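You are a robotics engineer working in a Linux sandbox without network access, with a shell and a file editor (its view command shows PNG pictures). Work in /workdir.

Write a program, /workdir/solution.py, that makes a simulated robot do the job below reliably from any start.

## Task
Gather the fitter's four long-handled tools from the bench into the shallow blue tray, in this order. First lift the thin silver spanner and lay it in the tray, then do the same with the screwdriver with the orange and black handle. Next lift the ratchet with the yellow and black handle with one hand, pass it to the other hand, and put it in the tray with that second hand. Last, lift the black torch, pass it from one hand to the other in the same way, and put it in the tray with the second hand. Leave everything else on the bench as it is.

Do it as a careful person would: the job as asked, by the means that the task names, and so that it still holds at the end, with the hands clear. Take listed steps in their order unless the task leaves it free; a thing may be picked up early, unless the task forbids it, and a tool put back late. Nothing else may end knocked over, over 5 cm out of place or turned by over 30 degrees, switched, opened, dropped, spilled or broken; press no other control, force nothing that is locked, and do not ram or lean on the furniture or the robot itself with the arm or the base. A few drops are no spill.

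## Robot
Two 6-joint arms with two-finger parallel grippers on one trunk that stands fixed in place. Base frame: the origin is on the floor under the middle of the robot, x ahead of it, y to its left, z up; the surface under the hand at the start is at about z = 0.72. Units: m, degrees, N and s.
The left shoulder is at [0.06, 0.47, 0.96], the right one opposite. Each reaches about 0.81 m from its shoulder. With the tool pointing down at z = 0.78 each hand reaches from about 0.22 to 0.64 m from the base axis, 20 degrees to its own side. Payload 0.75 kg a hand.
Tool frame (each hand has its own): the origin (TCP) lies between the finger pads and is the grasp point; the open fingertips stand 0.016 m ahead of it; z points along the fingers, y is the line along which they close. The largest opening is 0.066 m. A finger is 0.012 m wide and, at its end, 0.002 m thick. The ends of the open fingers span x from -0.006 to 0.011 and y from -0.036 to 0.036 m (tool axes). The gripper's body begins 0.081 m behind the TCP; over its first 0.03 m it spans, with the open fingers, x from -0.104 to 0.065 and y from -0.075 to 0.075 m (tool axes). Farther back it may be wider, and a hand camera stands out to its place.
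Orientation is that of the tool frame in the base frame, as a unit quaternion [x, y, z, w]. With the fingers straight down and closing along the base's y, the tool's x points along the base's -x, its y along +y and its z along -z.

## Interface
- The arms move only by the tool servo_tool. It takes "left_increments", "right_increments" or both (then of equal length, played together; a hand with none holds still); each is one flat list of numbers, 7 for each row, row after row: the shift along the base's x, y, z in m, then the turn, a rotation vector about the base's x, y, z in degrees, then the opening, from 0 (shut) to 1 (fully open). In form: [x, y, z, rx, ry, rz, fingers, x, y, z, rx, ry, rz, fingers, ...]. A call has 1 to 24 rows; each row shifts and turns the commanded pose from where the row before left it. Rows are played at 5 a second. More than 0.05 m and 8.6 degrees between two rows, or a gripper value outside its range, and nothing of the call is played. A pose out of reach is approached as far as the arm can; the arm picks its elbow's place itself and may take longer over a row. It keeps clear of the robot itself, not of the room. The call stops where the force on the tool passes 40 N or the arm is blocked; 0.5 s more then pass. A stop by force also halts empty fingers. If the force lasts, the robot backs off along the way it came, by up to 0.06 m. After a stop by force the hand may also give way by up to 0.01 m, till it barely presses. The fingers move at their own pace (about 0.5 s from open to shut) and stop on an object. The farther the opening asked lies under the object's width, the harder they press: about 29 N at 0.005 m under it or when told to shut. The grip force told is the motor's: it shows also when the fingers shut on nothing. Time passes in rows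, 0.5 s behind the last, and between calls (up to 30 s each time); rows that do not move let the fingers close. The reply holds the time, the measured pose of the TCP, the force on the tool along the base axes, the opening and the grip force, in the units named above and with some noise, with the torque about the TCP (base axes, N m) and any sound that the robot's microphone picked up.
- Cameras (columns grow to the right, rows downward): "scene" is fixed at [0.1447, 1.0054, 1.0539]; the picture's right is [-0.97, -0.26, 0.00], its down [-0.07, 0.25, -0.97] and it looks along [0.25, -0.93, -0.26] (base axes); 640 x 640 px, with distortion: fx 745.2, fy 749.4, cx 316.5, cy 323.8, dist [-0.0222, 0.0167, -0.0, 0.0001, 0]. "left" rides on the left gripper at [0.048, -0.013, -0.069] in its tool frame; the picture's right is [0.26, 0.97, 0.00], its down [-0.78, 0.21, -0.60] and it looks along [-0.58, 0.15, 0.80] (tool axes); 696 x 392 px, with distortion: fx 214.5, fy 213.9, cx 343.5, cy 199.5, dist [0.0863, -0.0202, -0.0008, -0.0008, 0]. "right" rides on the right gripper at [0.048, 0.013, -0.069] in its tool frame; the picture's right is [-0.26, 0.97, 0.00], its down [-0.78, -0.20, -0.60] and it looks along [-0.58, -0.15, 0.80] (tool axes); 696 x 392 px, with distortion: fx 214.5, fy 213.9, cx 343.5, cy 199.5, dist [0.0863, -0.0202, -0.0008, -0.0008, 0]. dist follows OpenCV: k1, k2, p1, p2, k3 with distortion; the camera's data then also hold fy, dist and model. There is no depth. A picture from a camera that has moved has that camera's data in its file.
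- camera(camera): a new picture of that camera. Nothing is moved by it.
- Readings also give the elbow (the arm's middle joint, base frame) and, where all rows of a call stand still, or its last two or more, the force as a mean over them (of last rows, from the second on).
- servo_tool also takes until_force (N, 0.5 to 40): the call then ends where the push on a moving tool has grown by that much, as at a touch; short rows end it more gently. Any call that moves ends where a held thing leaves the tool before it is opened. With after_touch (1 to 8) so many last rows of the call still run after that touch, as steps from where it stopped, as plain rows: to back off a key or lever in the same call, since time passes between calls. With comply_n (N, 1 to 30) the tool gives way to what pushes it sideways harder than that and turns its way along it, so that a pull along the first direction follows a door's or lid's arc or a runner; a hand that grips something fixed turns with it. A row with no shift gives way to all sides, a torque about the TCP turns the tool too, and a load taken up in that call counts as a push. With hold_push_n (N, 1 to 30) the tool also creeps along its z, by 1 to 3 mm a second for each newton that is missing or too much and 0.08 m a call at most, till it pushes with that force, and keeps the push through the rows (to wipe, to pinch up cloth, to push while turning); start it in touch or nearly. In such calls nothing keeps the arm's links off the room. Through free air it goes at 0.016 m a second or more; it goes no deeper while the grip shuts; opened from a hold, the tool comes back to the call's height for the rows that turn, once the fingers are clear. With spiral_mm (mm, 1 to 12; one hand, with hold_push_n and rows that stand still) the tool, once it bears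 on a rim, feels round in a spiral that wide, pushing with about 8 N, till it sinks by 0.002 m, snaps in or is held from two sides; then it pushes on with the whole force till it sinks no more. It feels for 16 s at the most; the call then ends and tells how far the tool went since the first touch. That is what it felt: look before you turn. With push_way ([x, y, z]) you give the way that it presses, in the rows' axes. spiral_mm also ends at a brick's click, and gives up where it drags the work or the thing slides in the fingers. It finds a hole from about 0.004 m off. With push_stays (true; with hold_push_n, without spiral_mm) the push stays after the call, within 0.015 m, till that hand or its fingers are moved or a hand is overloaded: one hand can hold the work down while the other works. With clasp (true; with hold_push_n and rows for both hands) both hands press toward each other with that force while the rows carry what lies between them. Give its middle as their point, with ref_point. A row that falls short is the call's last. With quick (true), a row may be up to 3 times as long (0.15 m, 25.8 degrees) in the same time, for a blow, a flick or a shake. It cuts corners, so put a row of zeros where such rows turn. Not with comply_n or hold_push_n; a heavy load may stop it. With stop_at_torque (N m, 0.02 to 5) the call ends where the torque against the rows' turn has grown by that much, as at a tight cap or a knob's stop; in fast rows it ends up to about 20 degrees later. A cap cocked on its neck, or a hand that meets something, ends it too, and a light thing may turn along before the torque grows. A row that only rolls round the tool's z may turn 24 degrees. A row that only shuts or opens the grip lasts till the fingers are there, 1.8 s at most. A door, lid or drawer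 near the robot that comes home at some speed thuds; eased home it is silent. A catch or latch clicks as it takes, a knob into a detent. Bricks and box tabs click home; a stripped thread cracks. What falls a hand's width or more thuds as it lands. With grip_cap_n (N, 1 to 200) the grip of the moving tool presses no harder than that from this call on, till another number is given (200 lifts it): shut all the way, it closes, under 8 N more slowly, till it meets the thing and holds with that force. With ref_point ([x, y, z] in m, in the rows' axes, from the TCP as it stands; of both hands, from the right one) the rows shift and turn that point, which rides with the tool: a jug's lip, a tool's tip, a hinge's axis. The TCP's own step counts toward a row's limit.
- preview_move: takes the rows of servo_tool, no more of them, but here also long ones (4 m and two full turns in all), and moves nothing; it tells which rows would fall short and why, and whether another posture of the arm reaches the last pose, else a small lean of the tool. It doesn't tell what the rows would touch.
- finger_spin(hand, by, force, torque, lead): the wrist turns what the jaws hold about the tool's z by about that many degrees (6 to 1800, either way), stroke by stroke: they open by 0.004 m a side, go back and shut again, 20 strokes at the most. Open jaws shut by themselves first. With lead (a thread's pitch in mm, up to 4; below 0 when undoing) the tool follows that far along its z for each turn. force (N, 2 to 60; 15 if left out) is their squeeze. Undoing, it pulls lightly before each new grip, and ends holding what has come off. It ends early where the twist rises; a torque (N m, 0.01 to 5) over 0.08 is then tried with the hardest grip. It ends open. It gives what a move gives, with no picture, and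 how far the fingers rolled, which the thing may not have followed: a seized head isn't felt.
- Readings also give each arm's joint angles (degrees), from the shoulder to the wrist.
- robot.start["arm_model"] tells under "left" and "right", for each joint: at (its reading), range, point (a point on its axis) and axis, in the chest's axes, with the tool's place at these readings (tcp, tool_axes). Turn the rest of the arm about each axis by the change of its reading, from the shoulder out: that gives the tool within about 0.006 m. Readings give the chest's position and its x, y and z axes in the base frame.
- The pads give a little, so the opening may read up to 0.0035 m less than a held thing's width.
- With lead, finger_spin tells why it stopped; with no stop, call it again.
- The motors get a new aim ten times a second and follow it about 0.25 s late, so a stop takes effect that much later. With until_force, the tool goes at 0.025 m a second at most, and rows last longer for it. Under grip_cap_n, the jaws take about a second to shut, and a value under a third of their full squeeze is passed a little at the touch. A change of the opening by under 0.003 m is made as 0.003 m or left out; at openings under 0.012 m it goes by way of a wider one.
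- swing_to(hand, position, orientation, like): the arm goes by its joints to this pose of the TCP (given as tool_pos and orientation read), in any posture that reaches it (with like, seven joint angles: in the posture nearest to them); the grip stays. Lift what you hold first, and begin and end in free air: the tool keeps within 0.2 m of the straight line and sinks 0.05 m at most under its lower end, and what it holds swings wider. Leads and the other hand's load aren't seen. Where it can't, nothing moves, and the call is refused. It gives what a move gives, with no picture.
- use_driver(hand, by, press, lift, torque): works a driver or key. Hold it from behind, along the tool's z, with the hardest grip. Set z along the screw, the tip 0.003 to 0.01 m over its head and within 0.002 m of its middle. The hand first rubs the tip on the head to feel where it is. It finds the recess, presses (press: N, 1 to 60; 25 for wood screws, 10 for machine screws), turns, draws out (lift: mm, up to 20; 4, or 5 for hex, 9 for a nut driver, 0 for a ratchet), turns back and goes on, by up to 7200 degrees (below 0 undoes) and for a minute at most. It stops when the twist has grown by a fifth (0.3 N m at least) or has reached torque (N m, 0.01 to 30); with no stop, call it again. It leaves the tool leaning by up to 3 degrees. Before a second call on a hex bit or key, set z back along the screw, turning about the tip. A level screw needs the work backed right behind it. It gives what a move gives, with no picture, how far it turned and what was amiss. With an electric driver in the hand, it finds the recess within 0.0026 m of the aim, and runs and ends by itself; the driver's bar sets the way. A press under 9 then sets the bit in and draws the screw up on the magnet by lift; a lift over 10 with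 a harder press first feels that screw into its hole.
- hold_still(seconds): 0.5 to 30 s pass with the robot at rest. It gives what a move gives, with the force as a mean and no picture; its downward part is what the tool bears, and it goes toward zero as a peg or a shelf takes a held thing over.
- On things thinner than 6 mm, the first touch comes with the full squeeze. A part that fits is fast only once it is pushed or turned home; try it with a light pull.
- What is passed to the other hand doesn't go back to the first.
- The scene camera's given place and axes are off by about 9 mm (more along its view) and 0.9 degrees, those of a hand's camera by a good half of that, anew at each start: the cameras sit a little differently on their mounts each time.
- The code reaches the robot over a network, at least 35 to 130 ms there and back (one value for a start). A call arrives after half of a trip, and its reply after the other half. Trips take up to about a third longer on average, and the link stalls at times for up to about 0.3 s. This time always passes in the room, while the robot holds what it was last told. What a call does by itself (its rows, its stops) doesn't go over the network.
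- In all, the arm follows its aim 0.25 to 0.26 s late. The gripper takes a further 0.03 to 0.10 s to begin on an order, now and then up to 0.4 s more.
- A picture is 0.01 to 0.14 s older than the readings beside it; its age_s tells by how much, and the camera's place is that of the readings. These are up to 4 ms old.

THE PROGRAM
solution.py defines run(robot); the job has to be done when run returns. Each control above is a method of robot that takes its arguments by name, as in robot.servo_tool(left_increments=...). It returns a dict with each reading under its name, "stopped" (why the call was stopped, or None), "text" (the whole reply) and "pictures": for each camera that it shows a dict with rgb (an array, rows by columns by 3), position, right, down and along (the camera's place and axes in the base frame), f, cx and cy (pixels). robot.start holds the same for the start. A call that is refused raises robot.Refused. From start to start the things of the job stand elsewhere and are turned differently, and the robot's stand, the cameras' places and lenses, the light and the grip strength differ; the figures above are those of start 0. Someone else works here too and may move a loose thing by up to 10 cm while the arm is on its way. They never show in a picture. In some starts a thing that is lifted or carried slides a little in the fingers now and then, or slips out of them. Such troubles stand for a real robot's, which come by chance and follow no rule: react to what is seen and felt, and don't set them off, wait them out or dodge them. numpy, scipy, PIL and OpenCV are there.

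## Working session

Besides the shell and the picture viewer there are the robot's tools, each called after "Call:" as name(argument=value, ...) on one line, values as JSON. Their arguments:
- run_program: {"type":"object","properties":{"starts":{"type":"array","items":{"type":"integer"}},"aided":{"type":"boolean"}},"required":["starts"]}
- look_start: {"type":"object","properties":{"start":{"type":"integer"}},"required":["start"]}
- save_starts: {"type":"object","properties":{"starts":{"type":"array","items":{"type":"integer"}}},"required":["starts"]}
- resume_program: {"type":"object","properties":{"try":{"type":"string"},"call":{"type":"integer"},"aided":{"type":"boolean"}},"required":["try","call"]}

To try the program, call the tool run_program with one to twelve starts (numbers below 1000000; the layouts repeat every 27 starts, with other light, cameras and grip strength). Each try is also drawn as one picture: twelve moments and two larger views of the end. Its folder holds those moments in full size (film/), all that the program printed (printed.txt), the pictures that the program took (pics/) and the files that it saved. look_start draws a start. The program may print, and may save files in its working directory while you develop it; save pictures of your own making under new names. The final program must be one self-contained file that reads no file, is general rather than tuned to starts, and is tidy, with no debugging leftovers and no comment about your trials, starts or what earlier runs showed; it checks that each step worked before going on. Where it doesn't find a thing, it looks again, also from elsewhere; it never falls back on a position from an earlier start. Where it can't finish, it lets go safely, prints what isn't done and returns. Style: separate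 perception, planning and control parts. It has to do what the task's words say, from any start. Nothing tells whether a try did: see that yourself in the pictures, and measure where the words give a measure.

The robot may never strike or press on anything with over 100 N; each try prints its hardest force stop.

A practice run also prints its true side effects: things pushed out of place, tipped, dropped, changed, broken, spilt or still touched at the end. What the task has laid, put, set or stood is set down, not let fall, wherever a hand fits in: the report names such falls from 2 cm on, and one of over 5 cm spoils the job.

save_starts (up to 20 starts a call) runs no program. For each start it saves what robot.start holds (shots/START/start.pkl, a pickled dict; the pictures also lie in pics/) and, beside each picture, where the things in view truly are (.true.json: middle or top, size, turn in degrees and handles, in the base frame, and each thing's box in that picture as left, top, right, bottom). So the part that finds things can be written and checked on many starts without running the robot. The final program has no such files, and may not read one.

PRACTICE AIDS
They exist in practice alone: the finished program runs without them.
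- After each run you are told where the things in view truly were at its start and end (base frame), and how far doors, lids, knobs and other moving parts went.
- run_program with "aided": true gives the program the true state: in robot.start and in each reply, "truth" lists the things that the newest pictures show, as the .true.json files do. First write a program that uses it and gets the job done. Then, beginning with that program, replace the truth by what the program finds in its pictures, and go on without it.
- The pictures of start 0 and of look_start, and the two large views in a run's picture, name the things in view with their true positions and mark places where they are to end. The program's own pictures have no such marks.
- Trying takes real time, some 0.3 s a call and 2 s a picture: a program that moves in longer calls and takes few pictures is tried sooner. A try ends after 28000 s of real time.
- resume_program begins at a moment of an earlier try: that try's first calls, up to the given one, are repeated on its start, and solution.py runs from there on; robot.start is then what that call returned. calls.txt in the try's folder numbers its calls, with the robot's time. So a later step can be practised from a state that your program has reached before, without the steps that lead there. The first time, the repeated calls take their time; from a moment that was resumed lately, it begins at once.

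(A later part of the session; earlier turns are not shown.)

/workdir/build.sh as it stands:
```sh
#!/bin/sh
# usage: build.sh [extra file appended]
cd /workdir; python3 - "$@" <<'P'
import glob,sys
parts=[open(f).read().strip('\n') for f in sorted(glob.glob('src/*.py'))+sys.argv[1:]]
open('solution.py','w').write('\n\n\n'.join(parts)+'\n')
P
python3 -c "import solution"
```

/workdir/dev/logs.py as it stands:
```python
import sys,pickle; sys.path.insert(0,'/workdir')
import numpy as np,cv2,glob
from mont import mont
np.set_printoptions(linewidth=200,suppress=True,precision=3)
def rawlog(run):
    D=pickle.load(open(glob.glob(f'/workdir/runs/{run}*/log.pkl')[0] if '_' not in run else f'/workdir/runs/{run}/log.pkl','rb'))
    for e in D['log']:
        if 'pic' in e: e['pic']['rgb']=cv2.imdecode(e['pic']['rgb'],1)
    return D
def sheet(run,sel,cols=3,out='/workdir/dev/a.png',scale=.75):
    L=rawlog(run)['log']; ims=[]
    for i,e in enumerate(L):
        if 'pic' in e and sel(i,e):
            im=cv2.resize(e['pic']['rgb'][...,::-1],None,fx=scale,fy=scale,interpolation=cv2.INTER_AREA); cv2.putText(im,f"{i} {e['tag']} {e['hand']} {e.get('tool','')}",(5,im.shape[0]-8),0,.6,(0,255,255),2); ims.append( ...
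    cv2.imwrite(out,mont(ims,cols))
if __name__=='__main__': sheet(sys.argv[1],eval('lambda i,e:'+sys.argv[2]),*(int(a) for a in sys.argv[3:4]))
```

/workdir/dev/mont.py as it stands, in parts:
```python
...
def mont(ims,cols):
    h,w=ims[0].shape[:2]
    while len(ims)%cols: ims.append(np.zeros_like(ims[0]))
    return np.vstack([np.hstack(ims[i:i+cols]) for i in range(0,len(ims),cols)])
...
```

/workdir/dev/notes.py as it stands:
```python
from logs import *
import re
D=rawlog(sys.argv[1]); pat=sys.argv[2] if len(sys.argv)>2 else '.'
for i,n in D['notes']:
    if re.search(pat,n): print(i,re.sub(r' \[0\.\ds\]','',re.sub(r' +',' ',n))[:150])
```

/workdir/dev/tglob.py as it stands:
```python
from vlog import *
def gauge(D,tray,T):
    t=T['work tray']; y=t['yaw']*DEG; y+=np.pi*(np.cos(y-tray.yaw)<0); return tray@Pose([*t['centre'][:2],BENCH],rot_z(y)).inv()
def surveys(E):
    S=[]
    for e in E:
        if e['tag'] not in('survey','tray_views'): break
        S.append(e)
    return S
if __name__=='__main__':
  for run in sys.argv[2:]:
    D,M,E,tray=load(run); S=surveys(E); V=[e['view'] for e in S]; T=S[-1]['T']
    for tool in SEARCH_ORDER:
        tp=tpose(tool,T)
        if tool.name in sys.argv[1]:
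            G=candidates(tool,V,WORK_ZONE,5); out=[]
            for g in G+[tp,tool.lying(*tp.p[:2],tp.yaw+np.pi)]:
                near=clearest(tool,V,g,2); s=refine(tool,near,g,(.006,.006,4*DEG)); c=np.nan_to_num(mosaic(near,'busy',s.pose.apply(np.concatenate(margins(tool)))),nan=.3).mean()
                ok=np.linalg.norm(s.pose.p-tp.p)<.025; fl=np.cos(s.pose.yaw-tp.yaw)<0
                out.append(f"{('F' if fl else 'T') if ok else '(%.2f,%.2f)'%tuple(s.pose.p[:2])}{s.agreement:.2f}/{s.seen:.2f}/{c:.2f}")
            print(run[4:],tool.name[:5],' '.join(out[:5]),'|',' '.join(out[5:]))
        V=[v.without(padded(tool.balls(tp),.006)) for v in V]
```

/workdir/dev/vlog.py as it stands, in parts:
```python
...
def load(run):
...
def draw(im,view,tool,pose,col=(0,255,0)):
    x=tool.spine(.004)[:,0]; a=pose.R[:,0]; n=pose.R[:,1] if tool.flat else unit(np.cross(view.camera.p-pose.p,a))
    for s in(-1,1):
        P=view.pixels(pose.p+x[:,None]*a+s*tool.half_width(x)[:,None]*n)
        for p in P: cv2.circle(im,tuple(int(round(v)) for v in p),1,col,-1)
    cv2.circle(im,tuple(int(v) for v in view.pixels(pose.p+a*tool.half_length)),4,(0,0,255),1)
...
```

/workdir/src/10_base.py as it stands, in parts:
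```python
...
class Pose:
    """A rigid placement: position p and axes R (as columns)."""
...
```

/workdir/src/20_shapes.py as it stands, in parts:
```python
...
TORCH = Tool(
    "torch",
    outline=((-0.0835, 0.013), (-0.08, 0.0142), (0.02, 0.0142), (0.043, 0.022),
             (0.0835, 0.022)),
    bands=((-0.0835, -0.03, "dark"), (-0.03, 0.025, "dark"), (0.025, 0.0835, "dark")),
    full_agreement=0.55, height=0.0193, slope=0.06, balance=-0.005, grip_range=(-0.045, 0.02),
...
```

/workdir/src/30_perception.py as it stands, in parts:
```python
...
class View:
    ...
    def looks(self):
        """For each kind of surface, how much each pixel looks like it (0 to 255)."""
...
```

Call:
run_program(starts=[68,69,70,71,72,73], aided=true)

```text
start 68: the program ran to its end; ended at 430 s after 227 calls; force stops 0; side effects: none; picture: runs/021_start68/film.png
truly, at the start (base frame, m): spanner middle [0.418, -0.45, 0.724], turned 85.0 degrees; work tray top [0.314, -0.166, 0.722], turned 111.0 degrees; cross screwdriver middle [0.456, 0.376, 0.735], turned 111.0 degrees; ratchet middle [0.397, 0.177, 0.736], turned -171.0 degrees; work tray middle [0.314, -0.166, 0.731], turned 111.0 degrees; torch middle [0.33, 0.458, 0.742], turned 76.0 degrees; rubber stamp middle [0.546, 0.34, 0.759], turned -80.0 degrees; metal sleeve middle [0.576, 0.22, 0.755], turned -90.0 degrees; cleaner spray bottle trigger middle [0.52, -0.283, 0.9], turned to -0.0 degrees (shut 0.0, open 20.0); grooved bush middle [0.65, 0.11, 0.756], turned -90.0 degrees; cleaner spray bottle middle [0.536, -0.31, 0.832], turned -60.0 degrees; red-taped reject bush middle [0.63, -0.01, 0.756], turned -90.0 degrees; oil bottle cap middle [0.546, -0.48, 0.897], turned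 -90.0 degrees; white wiper cloth middle [0.822, 0.278, 0.723], its own corners [[0.7, 0.38, 0.725], [0.718, 0.163, 0.723], [0.937, 0.18, 0.724], [0.92, 0.397, 0.723]], 100% lying open; marker pen middle [0.705, 0.55, 0.729], turned -96.0 degrees
truly, at the end (base frame, m): spanner middle [0.301, -0.2, 0.728], turned -67.0 degrees; work tray top [0.313, -0.164, 0.722], turned 111.0 degrees; cross screwdriver middle [0.314, -0.158, 0.732], turned -70.0 degrees; ratchet middle [0.265, -0.188, 0.737], turned 113.0 degrees; work tray middle [0.313, -0.164, 0.731], turned 111.0 degrees; torch middle [0.364, -0.177, 0.739], turned -71.0 degrees; cleaner spray bottle trigger middle [0.52, -0.283, 0.9], turned to -0.0 degrees (shut 0.0, open 20.0); oil bottle cap middle [0.546, -0.48, 0.897], turned -90.0 degrees; cleaner spray bottle middle [0.536, -0.31, 0.832], turned -60.0 degrees; way oil bottle middle [0.546, -0.48, 0.811], turned -90.0 degrees; rubber stamp middle [0.546, 0.34, 0.759], turned -80.0 degrees; left bench drawer middle [0.395, 0.387, 0.594], slid to 0.0 (shut 0.0, open 0.34); metal sleeve middle [0.576, 0.22, 0.755], turned -90.0 degrees
truly, parts that move: cleaner spray bottle trigger turns from 0 (shut) to 20 (open) degrees: -0 at the start, -0 to -0 on the way, -0 at the end; gauge plunger slides from 0 (shut) to 14 (open) mm: -0 at the start, -0 to -0 on the way, -0 at the end; press ram slides from 0 (shut) to 19 (open) mm: 0 at the start, 0 to 0 on the way, 0 at the end; press lever turns from 0 (shut) to 58 (open) degrees: -0 at the start, -0 to -0 on the way, -0 at the end; right bench drawer slides from 0 (shut) to 340 (open) mm: 0 at the start, 0 to 0 on the way, 0 at the end; parts scale tare button slides from 0 (shut) to 2 (open) mm: -0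 at the start, -0 to -0 on the way, -0 at the end; left bench drawer slides from 0 (shut) to 340 (open) mm: 0 at the start, 0 to 0 on the way, 0 at the end
fault ('screwdriver', 'watch_tray')
The screwdriver: injected drop.
All four lie in the tray.

start 69: the program ran to its end; ended at 459 s after 237 calls; force stops 0; side effects: none; picture: runs/021_start69/film.png
truly, at the start (base frame, m): spanner middle [0.324, -0.478, 0.724], turned -14.0 degrees; work tray top [0.3, -0.207, 0.722], turned 25.0 degrees; cross screwdriver middle [0.458, 0.246, 0.735], turned 86.0 degrees; ratchet middle [0.324, 0.128, 0.736], turned -77.0 degrees; work tray middle [0.3, -0.207, 0.731], turned 25.0 degrees; torch middle [0.363, 0.454, 0.742], turned 170.0 degrees; metal sleeve middle [0.56, 0.169, 0.755], turned -90.0 degrees; cleaner spray bottle middle [0.52, -0.361, 0.832], turned -60.0 degrees; rubber stamp middle [0.53, 0.289, 0.759], turned -80.0 degrees; grooved bush middle [0.6, 0.11, 0.756], turned -90.0 degrees; red-taped reject bush middle [0.58, -0.01, 0.756], turned -90.0 degrees; oil bottle cap middle [0.53, -0.531, 0.897], turned -90.0 degrees; parts scale tare button middle [0.704, -0.065, 0.739], slid to -0.0 (shut 0.0, open 0.002); gauge plunger middle [0.775, -0.25, 0.901], slid to -0.0 (shut 0.0, open 0.014); way oil bottle middle [0.53, -0.531, 0.811], turned -90.0 degrees
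truly, at the end (base frame, m): spanner middle [0.309, -0.178, 0.728], turned -152.0 degrees; work tray top [0.3, -0.207, 0.722], turned 25.0 degrees; cross screwdriver middle [0.298, -0.215, 0.732], turned -153.0 degrees; ratchet middle [0.271, -0.164, 0.736], turned 27.0 degrees; work tray middle [0.3, -0.207, 0.731], turned 25.0 degrees; torch middle [0.286, -0.258, 0.739], turned -157.0 degrees; cleaner spray bottle trigger middle [0.504, -0.334, 0.9], turned to -0.0 degrees (shut 0.0, open 20.0); oil bottle cap middle [0.53, -0.531, 0.897], turned -90.0 degrees; cleaner spray bottle middle [0.52, -0.361, 0.832], turned -60.0 degrees; way oil bottle middle [0.53, -0.531, 0.811], turned -90.0 degrees; rubber stamp middle [0.53, 0.289, 0.759], turned -80.0 degrees; metal sleeve middle [0.56, 0.169, 0.755], turned -90.0 degrees
truly, parts that move: parts scale tare button slides from 0 (shut) to 2 (open) mm: -0 at the start, -0 to -0 on the way, -0 at the end; gauge plunger slides from 0 (shut) to 14 (open) mm: -0 at the start, -0 to -0 on the way, -0 at the end; cleaner spray bottle trigger turns from 0 (shut) to 20 (open) degrees: -0 at the start, -0 to -0 on the way, -0 at the end; press ram slides from 0 (shut) to 19 (open) mm: 0 at the start, 0 to 0 on the way, 0 at the end; press lever turns from 0 (shut) to 58 (open) degrees: -0 at the start, -0 to -0 on the way, -0 at the end; right bench drawer slides from 0 (shut) to 340 (open) mm: 0 at the start, 0 to 0 on the way, 0 at the end
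The spanner: it has been moved.
fault ('ratchet', 'rise')
The ratchet: injected drop.
All four lie in the tray.

start 70: the program ran to its end; ended at 435 s after 215 calls; force stops 0; side effects: none; picture: runs/021_start70/film.png
truly, at the start (base frame, m): spanner middle [0.405, -0.291, 0.724], turned 11.0 degrees; work tray top [0.346, 0.024, 0.722], turned -146.0 degrees; cross screwdriver middle [0.381, 0.378, 0.735], turned 17.0 degrees; ratchet middle [0.504, 0.253, 0.736], turned -176.0 degrees; work tray middle [0.346, 0.024, 0.731], turned -146.0 degrees; torch middle [0.292, 0.558, 0.742], turned 169.0 degrees; cleaner spray bottle trigger middle [0.554, -0.155, 0.9], turned to -0.0 degrees (shut 0.0, open 20.0); cleaner spray bottle middle [0.57, -0.182, 0.832], turned -60.0 degrees; rubber stamp middle [0.58, 0.468, 0.759], turned -80.0 degrees; red-taped reject bush middle [0.63, -0.01, 0.756], turned -90.0 degrees; metal sleeve middle [0.61, 0.348, 0.755], turned -90.0 degrees; grooved bush middle [0.65, 0.11, 0.756], turned -90.0 degrees
truly, at the end (base frame, m): spanner middle [0.384, 0.014, 0.728], turned 35.0 degrees; work tray top [0.349, 0.018, 0.722], turned -146.0 degrees; cross screwdriver middle [0.338, 0.009, 0.739], turned 28.0 degrees; ratchet middle [0.373, -0.029, 0.736], turned -144.0 degrees; work tray middle [0.349, 0.018, 0.731], turned -146.0 degrees; torch middle [0.326, 0.049, 0.739], turned 34.0 degrees; oil bottle cap middle [0.58, -0.352, 0.897], turned -90.0 degrees; way oil bottle middle [0.58, -0.352, 0.811], turned -90.0 degrees; cleaner spray bottle trigger middle [0.554, -0.155, 0.9], turned to -0.0 degrees (shut 0.0, open 20.0); rubber stamp middle [0.58, 0.468, 0.759], turned -80.0 degrees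; cleaner spray bottle middle [0.57, -0.182, 0.832], turned -60.0 degrees; metal sleeve middle [0.61, 0.348, 0.755], turned -90.0 degrees
truly, parts that move: cleaner spray bottle trigger turns from 0 (shut) to 20 (open) degrees: -0 at the start, -0 to -0 on the way, -0 at the end; gauge plunger slides from 0 (shut) to 14 (open) mm: -0 at the start, -0 to -0 on the way, -0 at the end; press ram slides from 0 (shut) to 19 (open) mm: 0 at the start, 0 to 0 on the way, 0 at the end; press lever turns from 0 (shut) to 58 (open) degrees: -0 at the start, -0 to -0 on the way, -0 at the end; parts scale tare button slides from 0 (shut) to 2 (open) mm: -0 at the start, -0 to -0 on the way, -0 at the end; left bench drawer slides from 0 (shut) to 340 (open) mm: 0 at the start, 0 to 0 on the way, 0 at the end; right bench drawer slides from 0 (shut) to 340 (open) mm: 0 at the start, 0 to 0 on the way, 0 at the end
fault ('spanner', 'watch_tray')
The spanner: injected drop.
All four lie in the tray.

start 71: the program ran to its end; ended at 392 s after 219 calls; force stops 0; side effects: none; picture: runs/021_start71/film.png
truly, at the start (base frame, m): spanner middle [0.464, -0.32, 0.724], turned 102.0 degrees; work tray top [0.37, -0.028, 0.722], turned 114.0 degrees; cross screwdriver middle [0.48, 0.356, 0.735], turned 0.0 degrees; ratchet middle [0.471, 0.195, 0.736], turned 9.0 degrees; work tray middle [0.37, -0.028, 0.731], turned 114.0 degrees; torch middle [0.518, 0.545, 0.742], turned -4.0 degrees; cleaner spray bottle trigger middle [0.604, -0.177, 0.9], turned to -0.0 degrees (shut 0.0, open 20.0); metal sleeve middle [0.66, 0.326, 0.755], turned -90.0 degrees; cleaner spray bottle middle [0.62, -0.204, 0.832], turned -60.0 degrees; rubber stamp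 middle [0.63, 0.446, 0.759], turned -80.0 degrees; red-taped reject bush middle [0.68, -0.01, 0.756], turned -90.0 degrees; grooved bush middle [0.7, 0.11, 0.756], turned -90.0 degrees
truly, at the end (base frame, m): spanner middle [0.347, -0.023, 0.728], turned -64.0 degrees; work tray top [0.37, -0.029, 0.722], turned 114.0 degrees; cross screwdriver middle [0.375, -0.01, 0.739], turned -65.0 degrees; ratchet middle [0.331, -0.053, 0.736], turned -66.0 degrees; work tray middle [0.37, -0.029, 0.731], turned 114.0 degrees; torch middle [0.518, 0.545, 0.742], turned -4.0 degrees; oil bottle cap middle [0.63, -0.374, 0.897], turned -90.0 degrees; way oil bottle middle [0.63, -0.374, 0.811], turned -90.0 degrees; cleaner spray bottle trigger middle [0.604, -0.177, 0.9], turned to -0.0 degrees (shut 0.0, open 20.0); rubber stamp middle [0.63, 0.446, 0.759], turned -80.0 degrees; cleaner spray bottle middle [0.62, -0.204, 0.832], turned -60.0 degrees
truly, parts that move: cleaner spray bottle trigger turns from 0 (shut) to 20 (open) degrees: -0 at the start, -0 to -0 on the way, -0 at the end; press lever turns from 0 (shut) to 58 (open) degrees: -0 at the start, -0 to -0 on the way, -0 at the end; left bench drawer slides from 0 (shut) to 340 (open) mm: 0 at the start, 0 to 0 on the way, 0 at the end; right bench drawer slides from 0 (shut) to 340 (open) mm: 0 at the start, 0 to 0 on the way, 0 at the end; gauge plunger slides from 0 (shut) to 14 (open) mm: -0 at the start, -0 to -0 on the way, -0 at the end; parts scale tare button slides from 0 (shut) to 2 (open) mm: -0 at the start, -0 to -0 on the way, -0 at the end
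fault ('torch', 'watch_tray')
The torch: it has been moved.
The torch: it has been moved.
The torch: it has been moved.
The torch: it has been moved.
The torch: it has been moved.
The torch: it has been moved.
The torch: it has been moved.
The torch: it has been moved.
Stopped: the torch couldn't be put in the tray.
Not seen in the tray: torch.

start 72: the program ran to its end; ended at 446 s after 240 calls; force stops 0; side effects: none; picture: runs/021_start72/film.png
truly, at the start (base frame, m): spanner middle [0.341, -0.318, 0.724], turned 132.0 degrees; work tray top [0.325, -0.089, 0.722], turned 180.0 degrees; cross screwdriver middle [0.279, 0.477, 0.735], turned -87.0 degrees; ratchet middle [0.33, 0.157, 0.736], turned -96.0 degrees; work tray middle [0.325, -0.089, 0.731], turned 180.0 degrees; torch middle [0.454, 0.599, 0.742], turned -130.0 degrees; cleaner spray bottle trigger middle [0.504, -0.163, 0.9], turned to -0.0 degrees (shut 0.0, open 20.0); metal sleeve middle [0.56, 0.341, 0.755], turned -90.0 degrees; rubber stamp middle [0.53, 0.461, 0.759], turned -80.0 degrees; cleaner spray bottle middle [0.52, -0.19, 0.832], turned -60.0 degrees; red-taped reject bush middle [0.58, -0.01, 0.756], turned -90.0 degrees; grooved bush middle [0.6, 0.11, 0.756], turned -90.0 degrees; oil bottle cap middle [0.53, -0.359, 0.897], turned -90.0 degrees; marker pen middle [0.655, 0.55, 0.729], turned -96.0 degrees
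truly, at the end (base frame, m): spanner middle [0.306, -0.098, 0.728], turned -177.0 degrees; work tray top [0.325, -0.086, 0.722], turned 179.0 degrees; cross screwdriver middle [0.334, -0.07, 0.732], turned -178.0 degrees; ratchet middle [0.311, -0.033, 0.737], turned 180.0 degrees; work tray middle [0.325, -0.086, 0.731], turned 179.0 degrees; torch middle [0.356, -0.119, 0.74], turned 178.0 degrees; oil bottle cap middle [0.53, -0.359, 0.897], turned -90.0 degrees; way oil bottle middle [0.53, -0.359, 0.811], turned -90.0 degrees; cleaner spray bottle trigger middle [0.504, -0.163, 0.9], turned to -0.0 degrees (shut 0.0, open 20.0); rubber stamp middle [0.53, 0.461, 0.759], turned -80.0 degrees; cleaner spray bottle middle [0.52, -0.19, 0.832], turned -60.0 degrees; metal sleeve middle [0.56, 0.341, 0.755], turned -90.0 degrees
truly, parts that move: cleaner spray bottle trigger turns from 0 (shut) to 20 (open) degrees: -0 at the start, -0 to -0 on the way, -0 at the end; gauge plunger slides from 0 (shut) to 14 (open) mm: -0 at the start, -0 to -0 on the way, -0 at the end; parts scale tare button slides from 0 (shut) to 2 (open) mm: -0 at the start, -0 to -0 on the way, -0 at the end; press ram slides from 0 (shut) to 19 (open) mm: 0 at the start, 0 to 0 on the way, 0 at the end; press lever turns from 0 (shut) to 58 (open) degrees: -0 at the start, -0 to -0 on the way, -0 at the end
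The spanner: it has been moved.
fault ('torch', 'rise')
The torch: injected drop.
The torch: stopped in row 20 (left hand): the held thing left the tool.
All four lie in the tray.

start 73: the program ran to its end; ended at 418 s after 218 calls; force stops 0; side effects: ratchet was dropped, not set down; ratchet was let fall 9 cm into its place; picture: runs/021_start73/film.png
truly, at the start (base frame, m): spanner middle [0.43, -0.332, 0.724], turned -179.0 degrees; work tray top [0.411, -0.144, 0.722], turned -107.0 degrees; cross screwdriver middle [0.47, 0.233, 0.735], turned 21.0 degrees; ratchet middle [0.489, 0.108, 0.736], turned -161.0 degrees; work tray middle [0.411, -0.144, 0.731], turned -107.0 degrees; torch middle [0.373, 0.354, 0.742], turned 161.0 degrees
truly, at the end (base frame, m): spanner middle [0.4, -0.111, 0.728], turned -106.0 degrees; work tray top [0.413, -0.143, 0.722], turned -107.0 degrees; cross screwdriver middle [0.426, -0.141, 0.732], turned -109.0 degrees; ratchet middle [0.366, -0.132, 0.736], turned -106.0 degrees; work tray middle [0.413, -0.143, 0.731], turned -107.0 degrees; torch middle [0.447, -0.187, 0.739], turned -105.0 degrees; cleaner spray bottle trigger middle [0.641, -0.333, 0.9], turned to -0.0 degrees (shut 0.0, open 20.0); oil bottle cap middle [0.667, -0.53, 0.897], turned -90.0 degrees; cleaner spray bottle middle [0.657, -0.36, 0.832], turned -60.0 degrees
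truly, parts that move: cleaner spray bottle trigger turns from 0 (shut) to 20 (open) degrees: -0 at the start, -0 to -0 on the way, -0 at the end; press lever turns from 0 (shut) to 58 (open) degrees: -0 at the start, -0 to -0 on the way, -0 at the end; left bench drawer slides from 0 (shut) to 340 (open) mm: 0 at the start, 0 to 0 on the way, 0 at the end; right bench drawer slides from 0 (shut) to 340 (open) mm: 0 at the start, 0 to 0 on the way, 0 at the end; parts scale tare button slides from 0 (shut) to 2 (open) mm: -0 at the start, -0 to -0 on the way, -0 at the end; gauge plunger slides from 0 (shut) to 14 (open) mm: -0 at the start, -0 to -0 on the way, -0 at the end
fault ('ratchet', 'carry')
The ratchet: something was in the way.
The ratchet: injected drop.
All four lie in the tray.
```

```bash
cd /workdir/dev && python3 notes.py 021_start71 | sed -n '/==== torch/,$p' | grep -v "plan_lay\|right>left" | cut -c1-110 | head -30; python3 - <<'P'
from vlog import *
D,M,E,tray=load('021_start71'); ims=[]
for e in [e for e in E if e.get('tool')=='torch' and e['tag'] in('inspect','confirm')][:6]:
    v=e['view']; im=v.rgb[...,::-1].copy(); draw(im,v,TORCH,Pose(*e['places']['torch'])); cv2.putText(im,f"{e['k']} {e['tag']}",(5,380),0,.8,(0,255,255),2); ims.append(im); print(v.white)
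    if len(ims) in(2,3): ims.append(cv2.cvtColor(v.looks['dark'],cv2.COLOR_GRAY2BGR)) if e['tag']=='confirm' else None
cv2.imwrite('a.png',mont(ims[:6],2))
P
```

```text
140 ==== torch
140 plan_grasp torch left>right cost 2638.0 open 0.054 tilt 47
142 search_tool torch 1 0.34/1.00 at [ 0.264 -0.275 0.739] -93
144 search_tool torch 1 0.51/0.71 at [ 0.256 -0.252 0.741] 93
146 search_tool torch 1 0.36/1.00 at [ 0.262 -0.243 0.739] 94
148 still_there torch False 0.16/0.78 at [ 0.26 -0.239 0.74 ] 93
148 >>>> The torch: it has been moved.
151 plan_grasp torch left>right cost 892.9 open 0.054 tilt 47
153 search_tool torch 1 0.36/1.00 at [ 0.261 -0.246 0.74 ] -93
155 search_tool torch 1 0.54/0.74 at [ 0.255 -0.213 0.741] 94
157 search_tool torch 1 0.36/1.00 at [ 0.261 -0.218 0.74 ] -93
159 still_there torch False 0.04/0.78 at [ 0.26 -0.202 0.739] 93
159 >>>> The torch: it has been moved.
162 plan_grasp torch left>right cost 161.2 open 0.054 tilt 31
164 search_tool torch 1 0.35/1.00 at [ 0.261 -0.204 0.739] -94
166 search_tool torch 1 0.53/0.82 at [ 0.256 -0.196 0.74 ] 94
168 search_tool torch 1 0.34/0.97 at [ 0.264 -0.183 0.74 ] 92
170 still_there torch False 0.16/0.77 at [ 0.26 -0.188 0.739] 93
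170 >>>> The torch: it has been moved.
173 plan_grasp torch left>right cost 83.1 open 0.054 tilt 22
175 search_tool torch 1 0.37/1.00 at [ 0.262 -0.183 0.739] -94
177 search_tool torch 1 0.55/0.82 at [ 0.254 -0.179 0.74 ] 95
179 still_there torch False 0.11/0.79 at [ 0.258 -0.178 0.739] 95
179 >>>> The torch: it has been moved.
182 plan_grasp torch left>right cost 52.0 open 0.054 tilt 21
184 search_tool torch 1 0.35/0.99 at [ 0.264 -0.184 0.739] 92
186 search_tool torch 1 0.55/0.86 at [ 0.254 -0.177 0.739] 95
188 still_there torch False 0.11/0.79 at [ 0.258 -0.176 0.739] 95
188 >>>> The torch: it has been moved.
191 plan_grasp torch left>right cost 47.8 open 0.054 tilt 21
[126.931 120.325 115.811]
[127.04  120.386 116.01 ]
[121.78  115.391 111.046]
[116.796 110.635 106.739]
[129.197 122.46  117.908]
[127.648 121.039 116.693]
```

View /workdir/dev/a.png

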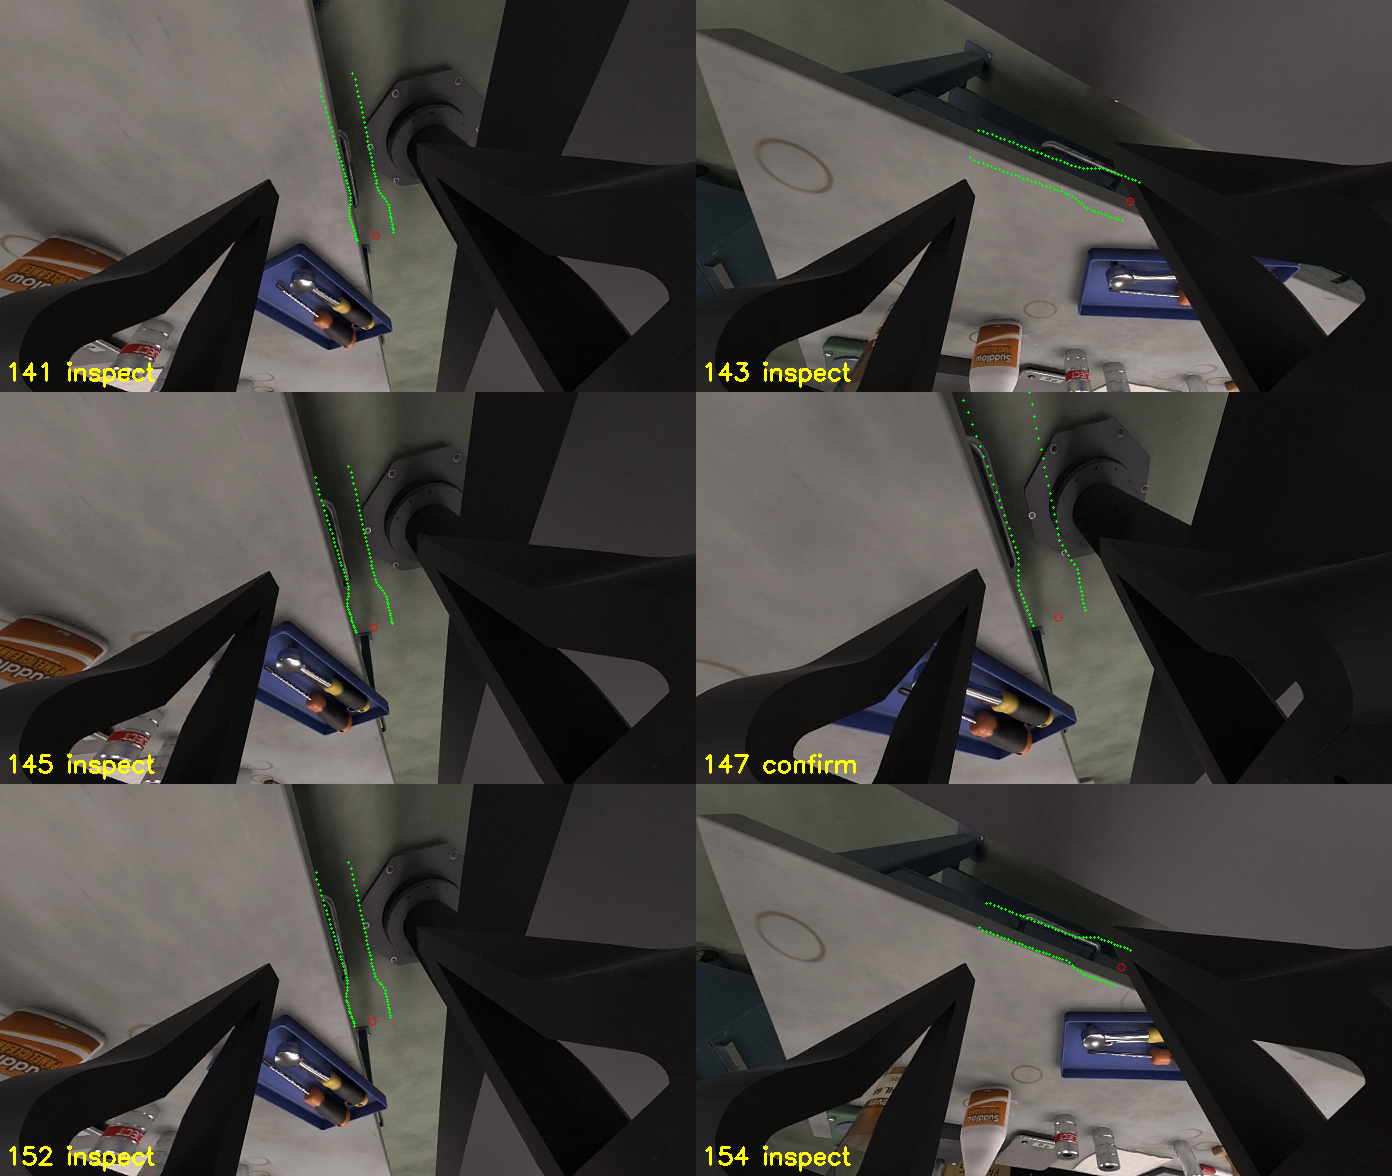

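```bash
cd /workdir && ./build.sh && cd dev && python3 notes.py 021_start71 'search_tool|calib' | head -7; cat tsearch.py; cat tshow.py; cat runs.txt
```

```text
18 calibrate {'left': 4, 'right': 6} [ 0.373 -0.026 0.72 ] 114.8 [1.1s]
46 calibrate {'left': 9, 'right': 11} [ 0.373 -0.024 0.72 ] 115.0 [2.5s]
46 search_tool screwdriver 24 0.64/1.00 at [0.475 0.361 0.732] 0 [1.6s]
46 search_tool ratchet 24 0.67/1.00 at [0.469 0.202 0.732] 10 [1.8s]
46 search_tool torch 24 0.48/0.72 at [ 0.265 -0.271 0.74 ] 95 [1.1s]
46 search_tool spanner 24 0.52/1.00 at [ 0.47 -0.32 0.724] 101 [1.6s]
48 search_tool spanner 1 0.60/1.00 at [ 0.468 -0.322 0.724] 101
# survey search: result vs truth, and the best false candidate
from tglob import *
import solution as S_, warnings; warnings.simplefilter('ignore')
def allres(tool,V,zone,expected=None):
    R=[]; old=S_.refine
    def rf(t,near,g,d):
        s=old(t,near,g,d); c=np.nan_to_num(mosaic(near,'busy',s.pose.apply(np.concatenate(margins(tool)))),nan=.3).mean(); R.append((s.score-c/2-(min(np.linalg.norm(s.pose.p-expected.p),.15) if expected else max(min(reach(h,s.pose.p) for h in HANDS)-.66,0)),s,c)); return s
    S_.refine=rf; r=search_tool(tool,V,zone,expected); S_.refine=old
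    return r,sorted(R,key=lambda r:-r[0])
def kind(s,tp): return 'f' if np.linalg.norm((s.pose.p-tp.p)[:2])>.03 or abs(np.sin(s.pose.yaw-tp.yaw))>.2 else 'T' if np.cos(s.pose.yaw-tp.yaw)>0 else 'F'
def summary(tool,r,R,tp):
    o=f"{tool.name[:3]}:{kind(r,tp) if r else '-'}"
    for k in 'TFf':
        x=next((x for x in R if kind(x[1],tp)==k),None)
        if x and (k!='F' or tool in(SPANNER,TORCH)): o+=f" {k}{x[0]:.2f}({x[1].agreement:.2f})".replace('0.','.')
    return o
if __name__=='__main__':
  for run in sys.argv[1:]:
    D,M,E,tray=load(run); S=surveys(E); V=[e['view'] for e in S]; T=S[-1]["T"]; out=[]; t=time.time(); Z=find_bench(V)
    for tool in SEARCH_ORDER:
        tp=tpose(tool,T); r,R=allres(tool,V,Z); out.append(summary(tool,r,R,tp))
        if r: V=[v.without(padded(tool.balls(r.pose),.01)) for v in V]
    print(run[9:],' | '.join(out),f'{time.time()-t:.0f}s',flush=True)
from tsearch import *
ims=[]
for spec in sys.argv[1:]:
    run,idx=spec.split(':'); D,M,E,tray=load(run); Z=find_bench([e["view"] for e in surveys(E)])
    for e in E:
        if str(e['i']) not in idx.split(','): continue
        tool=BY[e['tool']]; tp=tpose(tool,e['T']); P={n:Pose(*v) for n,v in e['places'].items()}; ex=P.pop(tool.name,tp)
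        v=e['view'].without(np.concatenate([NO_BALLS]+[padded(BY[n].balls(p),.005) for n,p in P.items() if not(n=='spanner' and n in e['laid'])]))
        r,R=allres(tool,[v],zone_around(ex.p,.18,Z),ex); im=v.rgb[...,::-1].copy()
        for k,col in(('T',(0,255,0)),('f',(255,0,255))):
            x=next((x for x in R if kind(x[1],tp)==k),None)
            if x: draw(im,v,tool,x[1].pose,col); print(spec,e['i'],k,x[1].pose.p,round(x[1].agreement,2),round(x[1].seen,2),round(x[2],2))
        ims.append(im)
cv2.imwrite('a.png',mont(ims,2))
011_start0 013_start18 013_start24 013_start3 013_start7 013_start14 013_start26 014_start51 014_start28 014_start29 014_start31 014_start32 014_start33 014_start35 015_start78 015_start56 015_start59 015_start60 015_start37 015_start38
```

```bash
cd /workdir; ls; wc -l src/*; cat src/40_tools.py
```

```text
build.sh
dev
pics
runs
shots
solution.py
src
src_bak5
start0
  161 src/10_base.py
  170 src/20_shapes.py
  469 src/30_perception.py
  221 src/40_tools.py
  483 src/50_planning.py
  176 src/60_control.py
  458 src/70_job.py
 2138 total
# ---- The tools ------------------------------------------------------------------------------

NO_EVIDENCE = 0.2
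PRESENT, CONVINCING = 0.6, 0.72     # as shares of a tool's full agreement
END_WEIGHT = 5


@dataclass
class Sighting:
    """A tool's pose, how well what is in view agrees with it, and how much of it is in view."""
    pose: Pose
    agreement: float
    seen: float

    @property
    def score(self):
        return (self.agreement - NO_EVIDENCE) * self.seen

    def reaches(self, share, tool):
        return self.agreement > share * tool.full_agreement and self.seen > 0.4


def unlike(view, first, second):
    """How much the picture's colour differs between pairs of pixels (0 to 1)."""
    steps = [sample(channel, first) - sample(channel, second) for channel in view.log_colour()]
    return np.tanh(3 * np.abs(steps).max(0))


def lopsided(view, first, second):
    """How much the ground differs on a thing's two sides, as at the edge of a larger thing."""
    in_view = sample(view.look("warm"), first) + sample(view.look("warm"), second) >= 0
    return np.where(in_view, unlike(view, first, second), 0.4)


def contrast(view, kind, inside, outside):
    """How much more like the tool's surface the picture is at inner than at outer pixels."""
    if kind == "steel":
        plain = 1 - sample(view.look("warm"), inside) - sample(view.look("blue"), inside) / 2
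        return unlike(view, inside, outside) * plain
    inner, outer = sample(view.look(kind), inside), sample(view.look(kind), outside)
    if kind == "dark":
        blue = sample(view.look("blue"), outside) - sample(view.look("blue"), inside)
        inner = inner + 0.4 * blue * ramp(inner, 0.1, 0.3)
    return np.tanh(2.5 * (inner - outer))


def silhouette(tool, x, eye, centres, axes):
    """For many poses: the tool's two sides at each x as seen from the eye, and their normals.

    Also gives the surface's nearest and farthest line.
    """
    along, to_eye = axes[:, None, :, 0], (eye - centres)[:, None]
    across = axes[:, None, :, 1] if tool.flat else unit(np.cross(to_eye, along))
    front = np.cross(along, across)
    front = front * np.sign((to_eye * front).sum(-1, keepdims=True))
    spine = centres[:, None] + x[:, None] * along
    width = tool.half_width(x)[:, None]
    taper = (tool.half_width(x + 0.0005) - tool.half_width(x - 0.0005))[:, None] / 0.001
    facing = (width + taper * ((eye - spine) * along).sum(-1, keepdims=True)) / (
        to_eye * front).sum(-1, keepdims=True) * (not tool.flat)
    facing = np.clip(facing, -0.95, 0.95)
    radial = facing * front + np.multiply.outer([1, -1], np.sqrt(1 - facing**2) * across)
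    depth = front * tool.half_height(x)[:, None]
    return (spine + width * radial, unit(radial - taper * along),
            np.array([spine + depth, spine - depth * (not tool.flat)]))


def evidence(tool, view, centres, axes, span):
    """For many poses: the mean evidence in view, and the share of the tool that is in view.

    The tool's outline is tested with pairs of pixels, span to either side of it.
    """
    x = tool.spine(0.005)[:, 0] * (1 - 0.001 / tool.half_length)
    sides, normals, faces = silhouette(tool, x, view.camera.p, centres, axes)
    sides, beside, faces = view.pixels(np.array([sides, sides + 0.001 * normals, faces]))
    outward = unit(beside - sides)
    half = np.linalg.norm(sides[0] - sides[1], axis=-1, keepdims=True) / 2
    inside, outside = sides - outward * np.minimum(span, half), sides + outward * span
    aside = sides + 9 * (beside - sides)
    values = []
    for start, end, kind in tool.bands:
        own = (x >= start) & (x < end)
        edges = contrast(view, kind, inside[:, :, own], outside[:, :, own])
        surface = sample(view.look(kind), faces[0][:, own])
        if kind == "steel":
            edges *= 1 - 0.6 * lopsided(view, *aside[:, :, own])
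        plain = kind in ("steel", "dark")
        values += [*edges, *([np.minimum(surface - 0.3, 0.35)] if plain else [surface] * 3)]
    for last, kind in ((np.s_[:4], tool.bands[0][2]), (np.s_[:-5:-1], tool.bands[-1][2])):
        rim = np.concatenate(faces[:, :, last], 1)
        onward = unit(rim[:, :1] - rim[:, 3:4])
        tip = np.take_along_axis(rim, (rim * onward).sum(-1, keepdims=True).argmax(1)[:, None], 1)
        values += [contrast(view, kind, tip - span * onward, tip + span * onward)] * END_WEIGHT
    values = np.concatenate(values, 1)
    seen = np.isfinite(values).mean(1)
    return np.nan_to_num(values).mean(1) / np.maximum(seen, 1e-6), seen


def refine(tool, views, pose, doubts):
    """The best match near a pose.

    doubts: how far it may be off along its axis, across it, and in yaw.
    """
    freedoms = np.array([[*pose.R[:, 0], 0, 0, 0], [*unit(np.cross(UP, pose.R[:, 0])), 0, 0, 0],
                         [0, 0, 0, *UP]]) * np.c_[list(doubts)]
    random = np.random.default_rng(0)

    def poses(amounts):
        steps = amounts @ freedoms
        return pose.p + steps[:, :3], Rotation.from_rotvec(steps[:, 3:]).as_matrix() @ pose.R

    def judge(amounts, span):
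        results = np.array([evidence(tool, view, *poses(amounts), span) for view in views])
        seen = results[:, 1].sum(0)
        return (results[:, 0] * results[:, 1]).sum(0) / np.maximum(seen, 1e-6), seen / len(views)

    nearness = 0.1 / min(np.linalg.norm(view.camera.p - pose.p) for view in views)
    mean, spread = np.zeros(len(freedoms)), np.eye(len(freedoms))
    for span in (14, 10, 7, 5, 4, 3, 2.5):
        amounts = random.multivariate_normal(mean, spread, 50 * len(freedoms))
        agreement, seen = judge(amounts, max(span * nearness, 2.0))
        scores = agreement * ramp(seen, 0, 0.4) + 0.05 * seen - 0.003 * (amounts**2).sum(1)
        best = amounts[np.argsort(scores)[-5 * len(freedoms):]]
        mean, spread = best.mean(0), 1.3 * np.cov(best.T) + 0.1 * spread
    agreement, seen = judge(mean[None], max(4 * nearness, 2.5))
    return Sighting(Pose(*(part[0] for part in poses(mean[None]))), agreement[0], seen[0])


def resting(tool, pose, tray, balls):
    """How a tool at this place comes to rest on the bench, in the tray or across other things."""
    level = tool.lying(*pose.p[:2], pose.yaw)
    x = tool.spine()[:, 0]
    points = level.apply(tool.spine())
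    balls = np.r_[balls, tray_rim(tray)]
    room = ((balls[:, 3] + tool.half_height(x)[:, None]).clip(0.012) - 0.005)**2 - (
        (points[:, None, :2] - balls[:, :2])**2).sum(-1)
    lift = np.where(room > 0, balls[:, 2] + np.sqrt(room.clip(0)) - points[:, 2:], 0).max(1)
    lift = np.maximum(lift, TRAY_FLOOR * (tray_distance(tray.local(points)) < 0))
    slopes = np.linspace(-0.4, 0.4, 81)
    heights = (lift - np.outer(slopes, x)).max(1)
    best = np.argmin(heights + slopes * tool.balance)
    return Pose(level.p + UP * heights[best], level.R @ rot_y(-slopes[best]))


def margins(tool):
    """Groups of points round the tool, a finger's width away: its two sides and its two ends."""
    spine = tool.spine(0.02)
    aside = np.outer(tool.half_width(spine[:, 0]) + 0.016, [0, 1, 0])
    end = lattice(tool.half_length + np.array([0.017, 0.026]), [-0.005, 0.005], [0]).reshape(-1, 3)
    return [spine + aside, spine - aside, end, -end]


def candidates(tool, views, zone, count):
    """The most promising lying poses within a zone of the bench."""
    cell = 0.004
    grid = level_grid(zone, cell, BENCH + tool.height)
    maps = {kind: np.nan_to_num(mosaic(views, kind, grid), nan=0.25) + np.float32(0.05)
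            for kind in {"busy", *(band[2] for band in tool.bands)}}
    parts = [(maps[kind], np.c_[np.arange(start + 0.006, end - 0.003, 0.009)] * [1, 0])
             for start, end, kind in tool.bands]
    parts += [(1 - 0.6 * maps["busy"], points) for points in margins(tool)]
    score, yaw = sweep(parts, cell, np.arange(0, 360, 5) * DEG)
    peaks = np.argwhere(score == ndimage.maximum_filter(score, 11))
    peaks = peaks[np.argsort(-score[tuple(peaks.T)])[:count]]
    return [tool.lying(*grid[i, j, :2], yaw[i, j]) for i, j in peaks]


def clearest(tool, views, pose, count):
    """The views that show most of a tool at this pose."""
    def worth(view):
        seen = np.isfinite(sample(view.look("warm"), view.pixels(pose.apply(tool.spine()))))
        return seen.mean()**2 / np.linalg.norm(view.camera.p - pose.p)

    return sorted(views, key=worth)[-count:]


def search_tool(tool, views, zone, expected=None, false_leads=()):
    """The best sighting of a lying tool within a zone of the bench.

    Places near the expected one are preferred, and so are any others to the false leads.
    """
    def surprise(point):
        if expected:
            return min(np.linalg.norm(point - expected.p), 0.15)
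        return (max(min(reach(hand, point) for hand in HANDS) - 0.66, 0)
                + 0.1 * sum(np.linalg.norm(point - lead.p) < 0.04 for lead in false_leads))

    def examined(guess):
        near = clearest(tool, views, guess, 2)
        sighting = refine(tool, near, guess, (0.006, 0.006, 4 * DEG))
        busy = mosaic(near, "busy", sighting.pose.apply(np.concatenate(margins(tool))))
        clutter = np.nan_to_num(busy, nan=0.3).mean()
        return sighting.score - clutter / 2 - surprise(sighting.pose.p), sighting

    def ranked(results):
        return [sighting for _, sighting in sorted(results, key=lambda result: -result[0])]

    guesses = candidates(tool, views, zone, 4 if expected else 10)
    results = [examined(guess) for guess in guesses + [expected] if guess]
    results += [examined(tool.lying(*sighting.pose.p[:2], sighting.pose.yaw + np.pi))
                for sighting in ranked(results)[:2]]
    return ranked(results)[0]


def still_there(tool, view, pose):
    """Whether a close view shows the tool where it was."""
    return refine(tool, [view], pose, (0.001, 0.0015, 0.7 * DEG)).reaches(PRESENT, tool)


def fit_offered(tool, view, pose, x):
    """The sighting, from above, of a tool held level at x; it may have slid or swung there."""
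    grip = Pose(pose.apply([x, 0, 0]))
    guesses = [grip @ Pose(R=rot_z(swing)) @ grip.inv() @ pose
               for swing in np.arange(-60, 61, 15) * DEG]
    best = max((refine(tool, [view], guess, (0.008, 0.008, 5 * DEG)) for guess in guesses),
               key=lambda sighting: sighting.score)
    return best if best.reaches(PRESENT, tool) else None


def lies_in(tray, tool, pose):
    return tray_distance(tray.local(tool.ends(pose))).max() < 0.005
```

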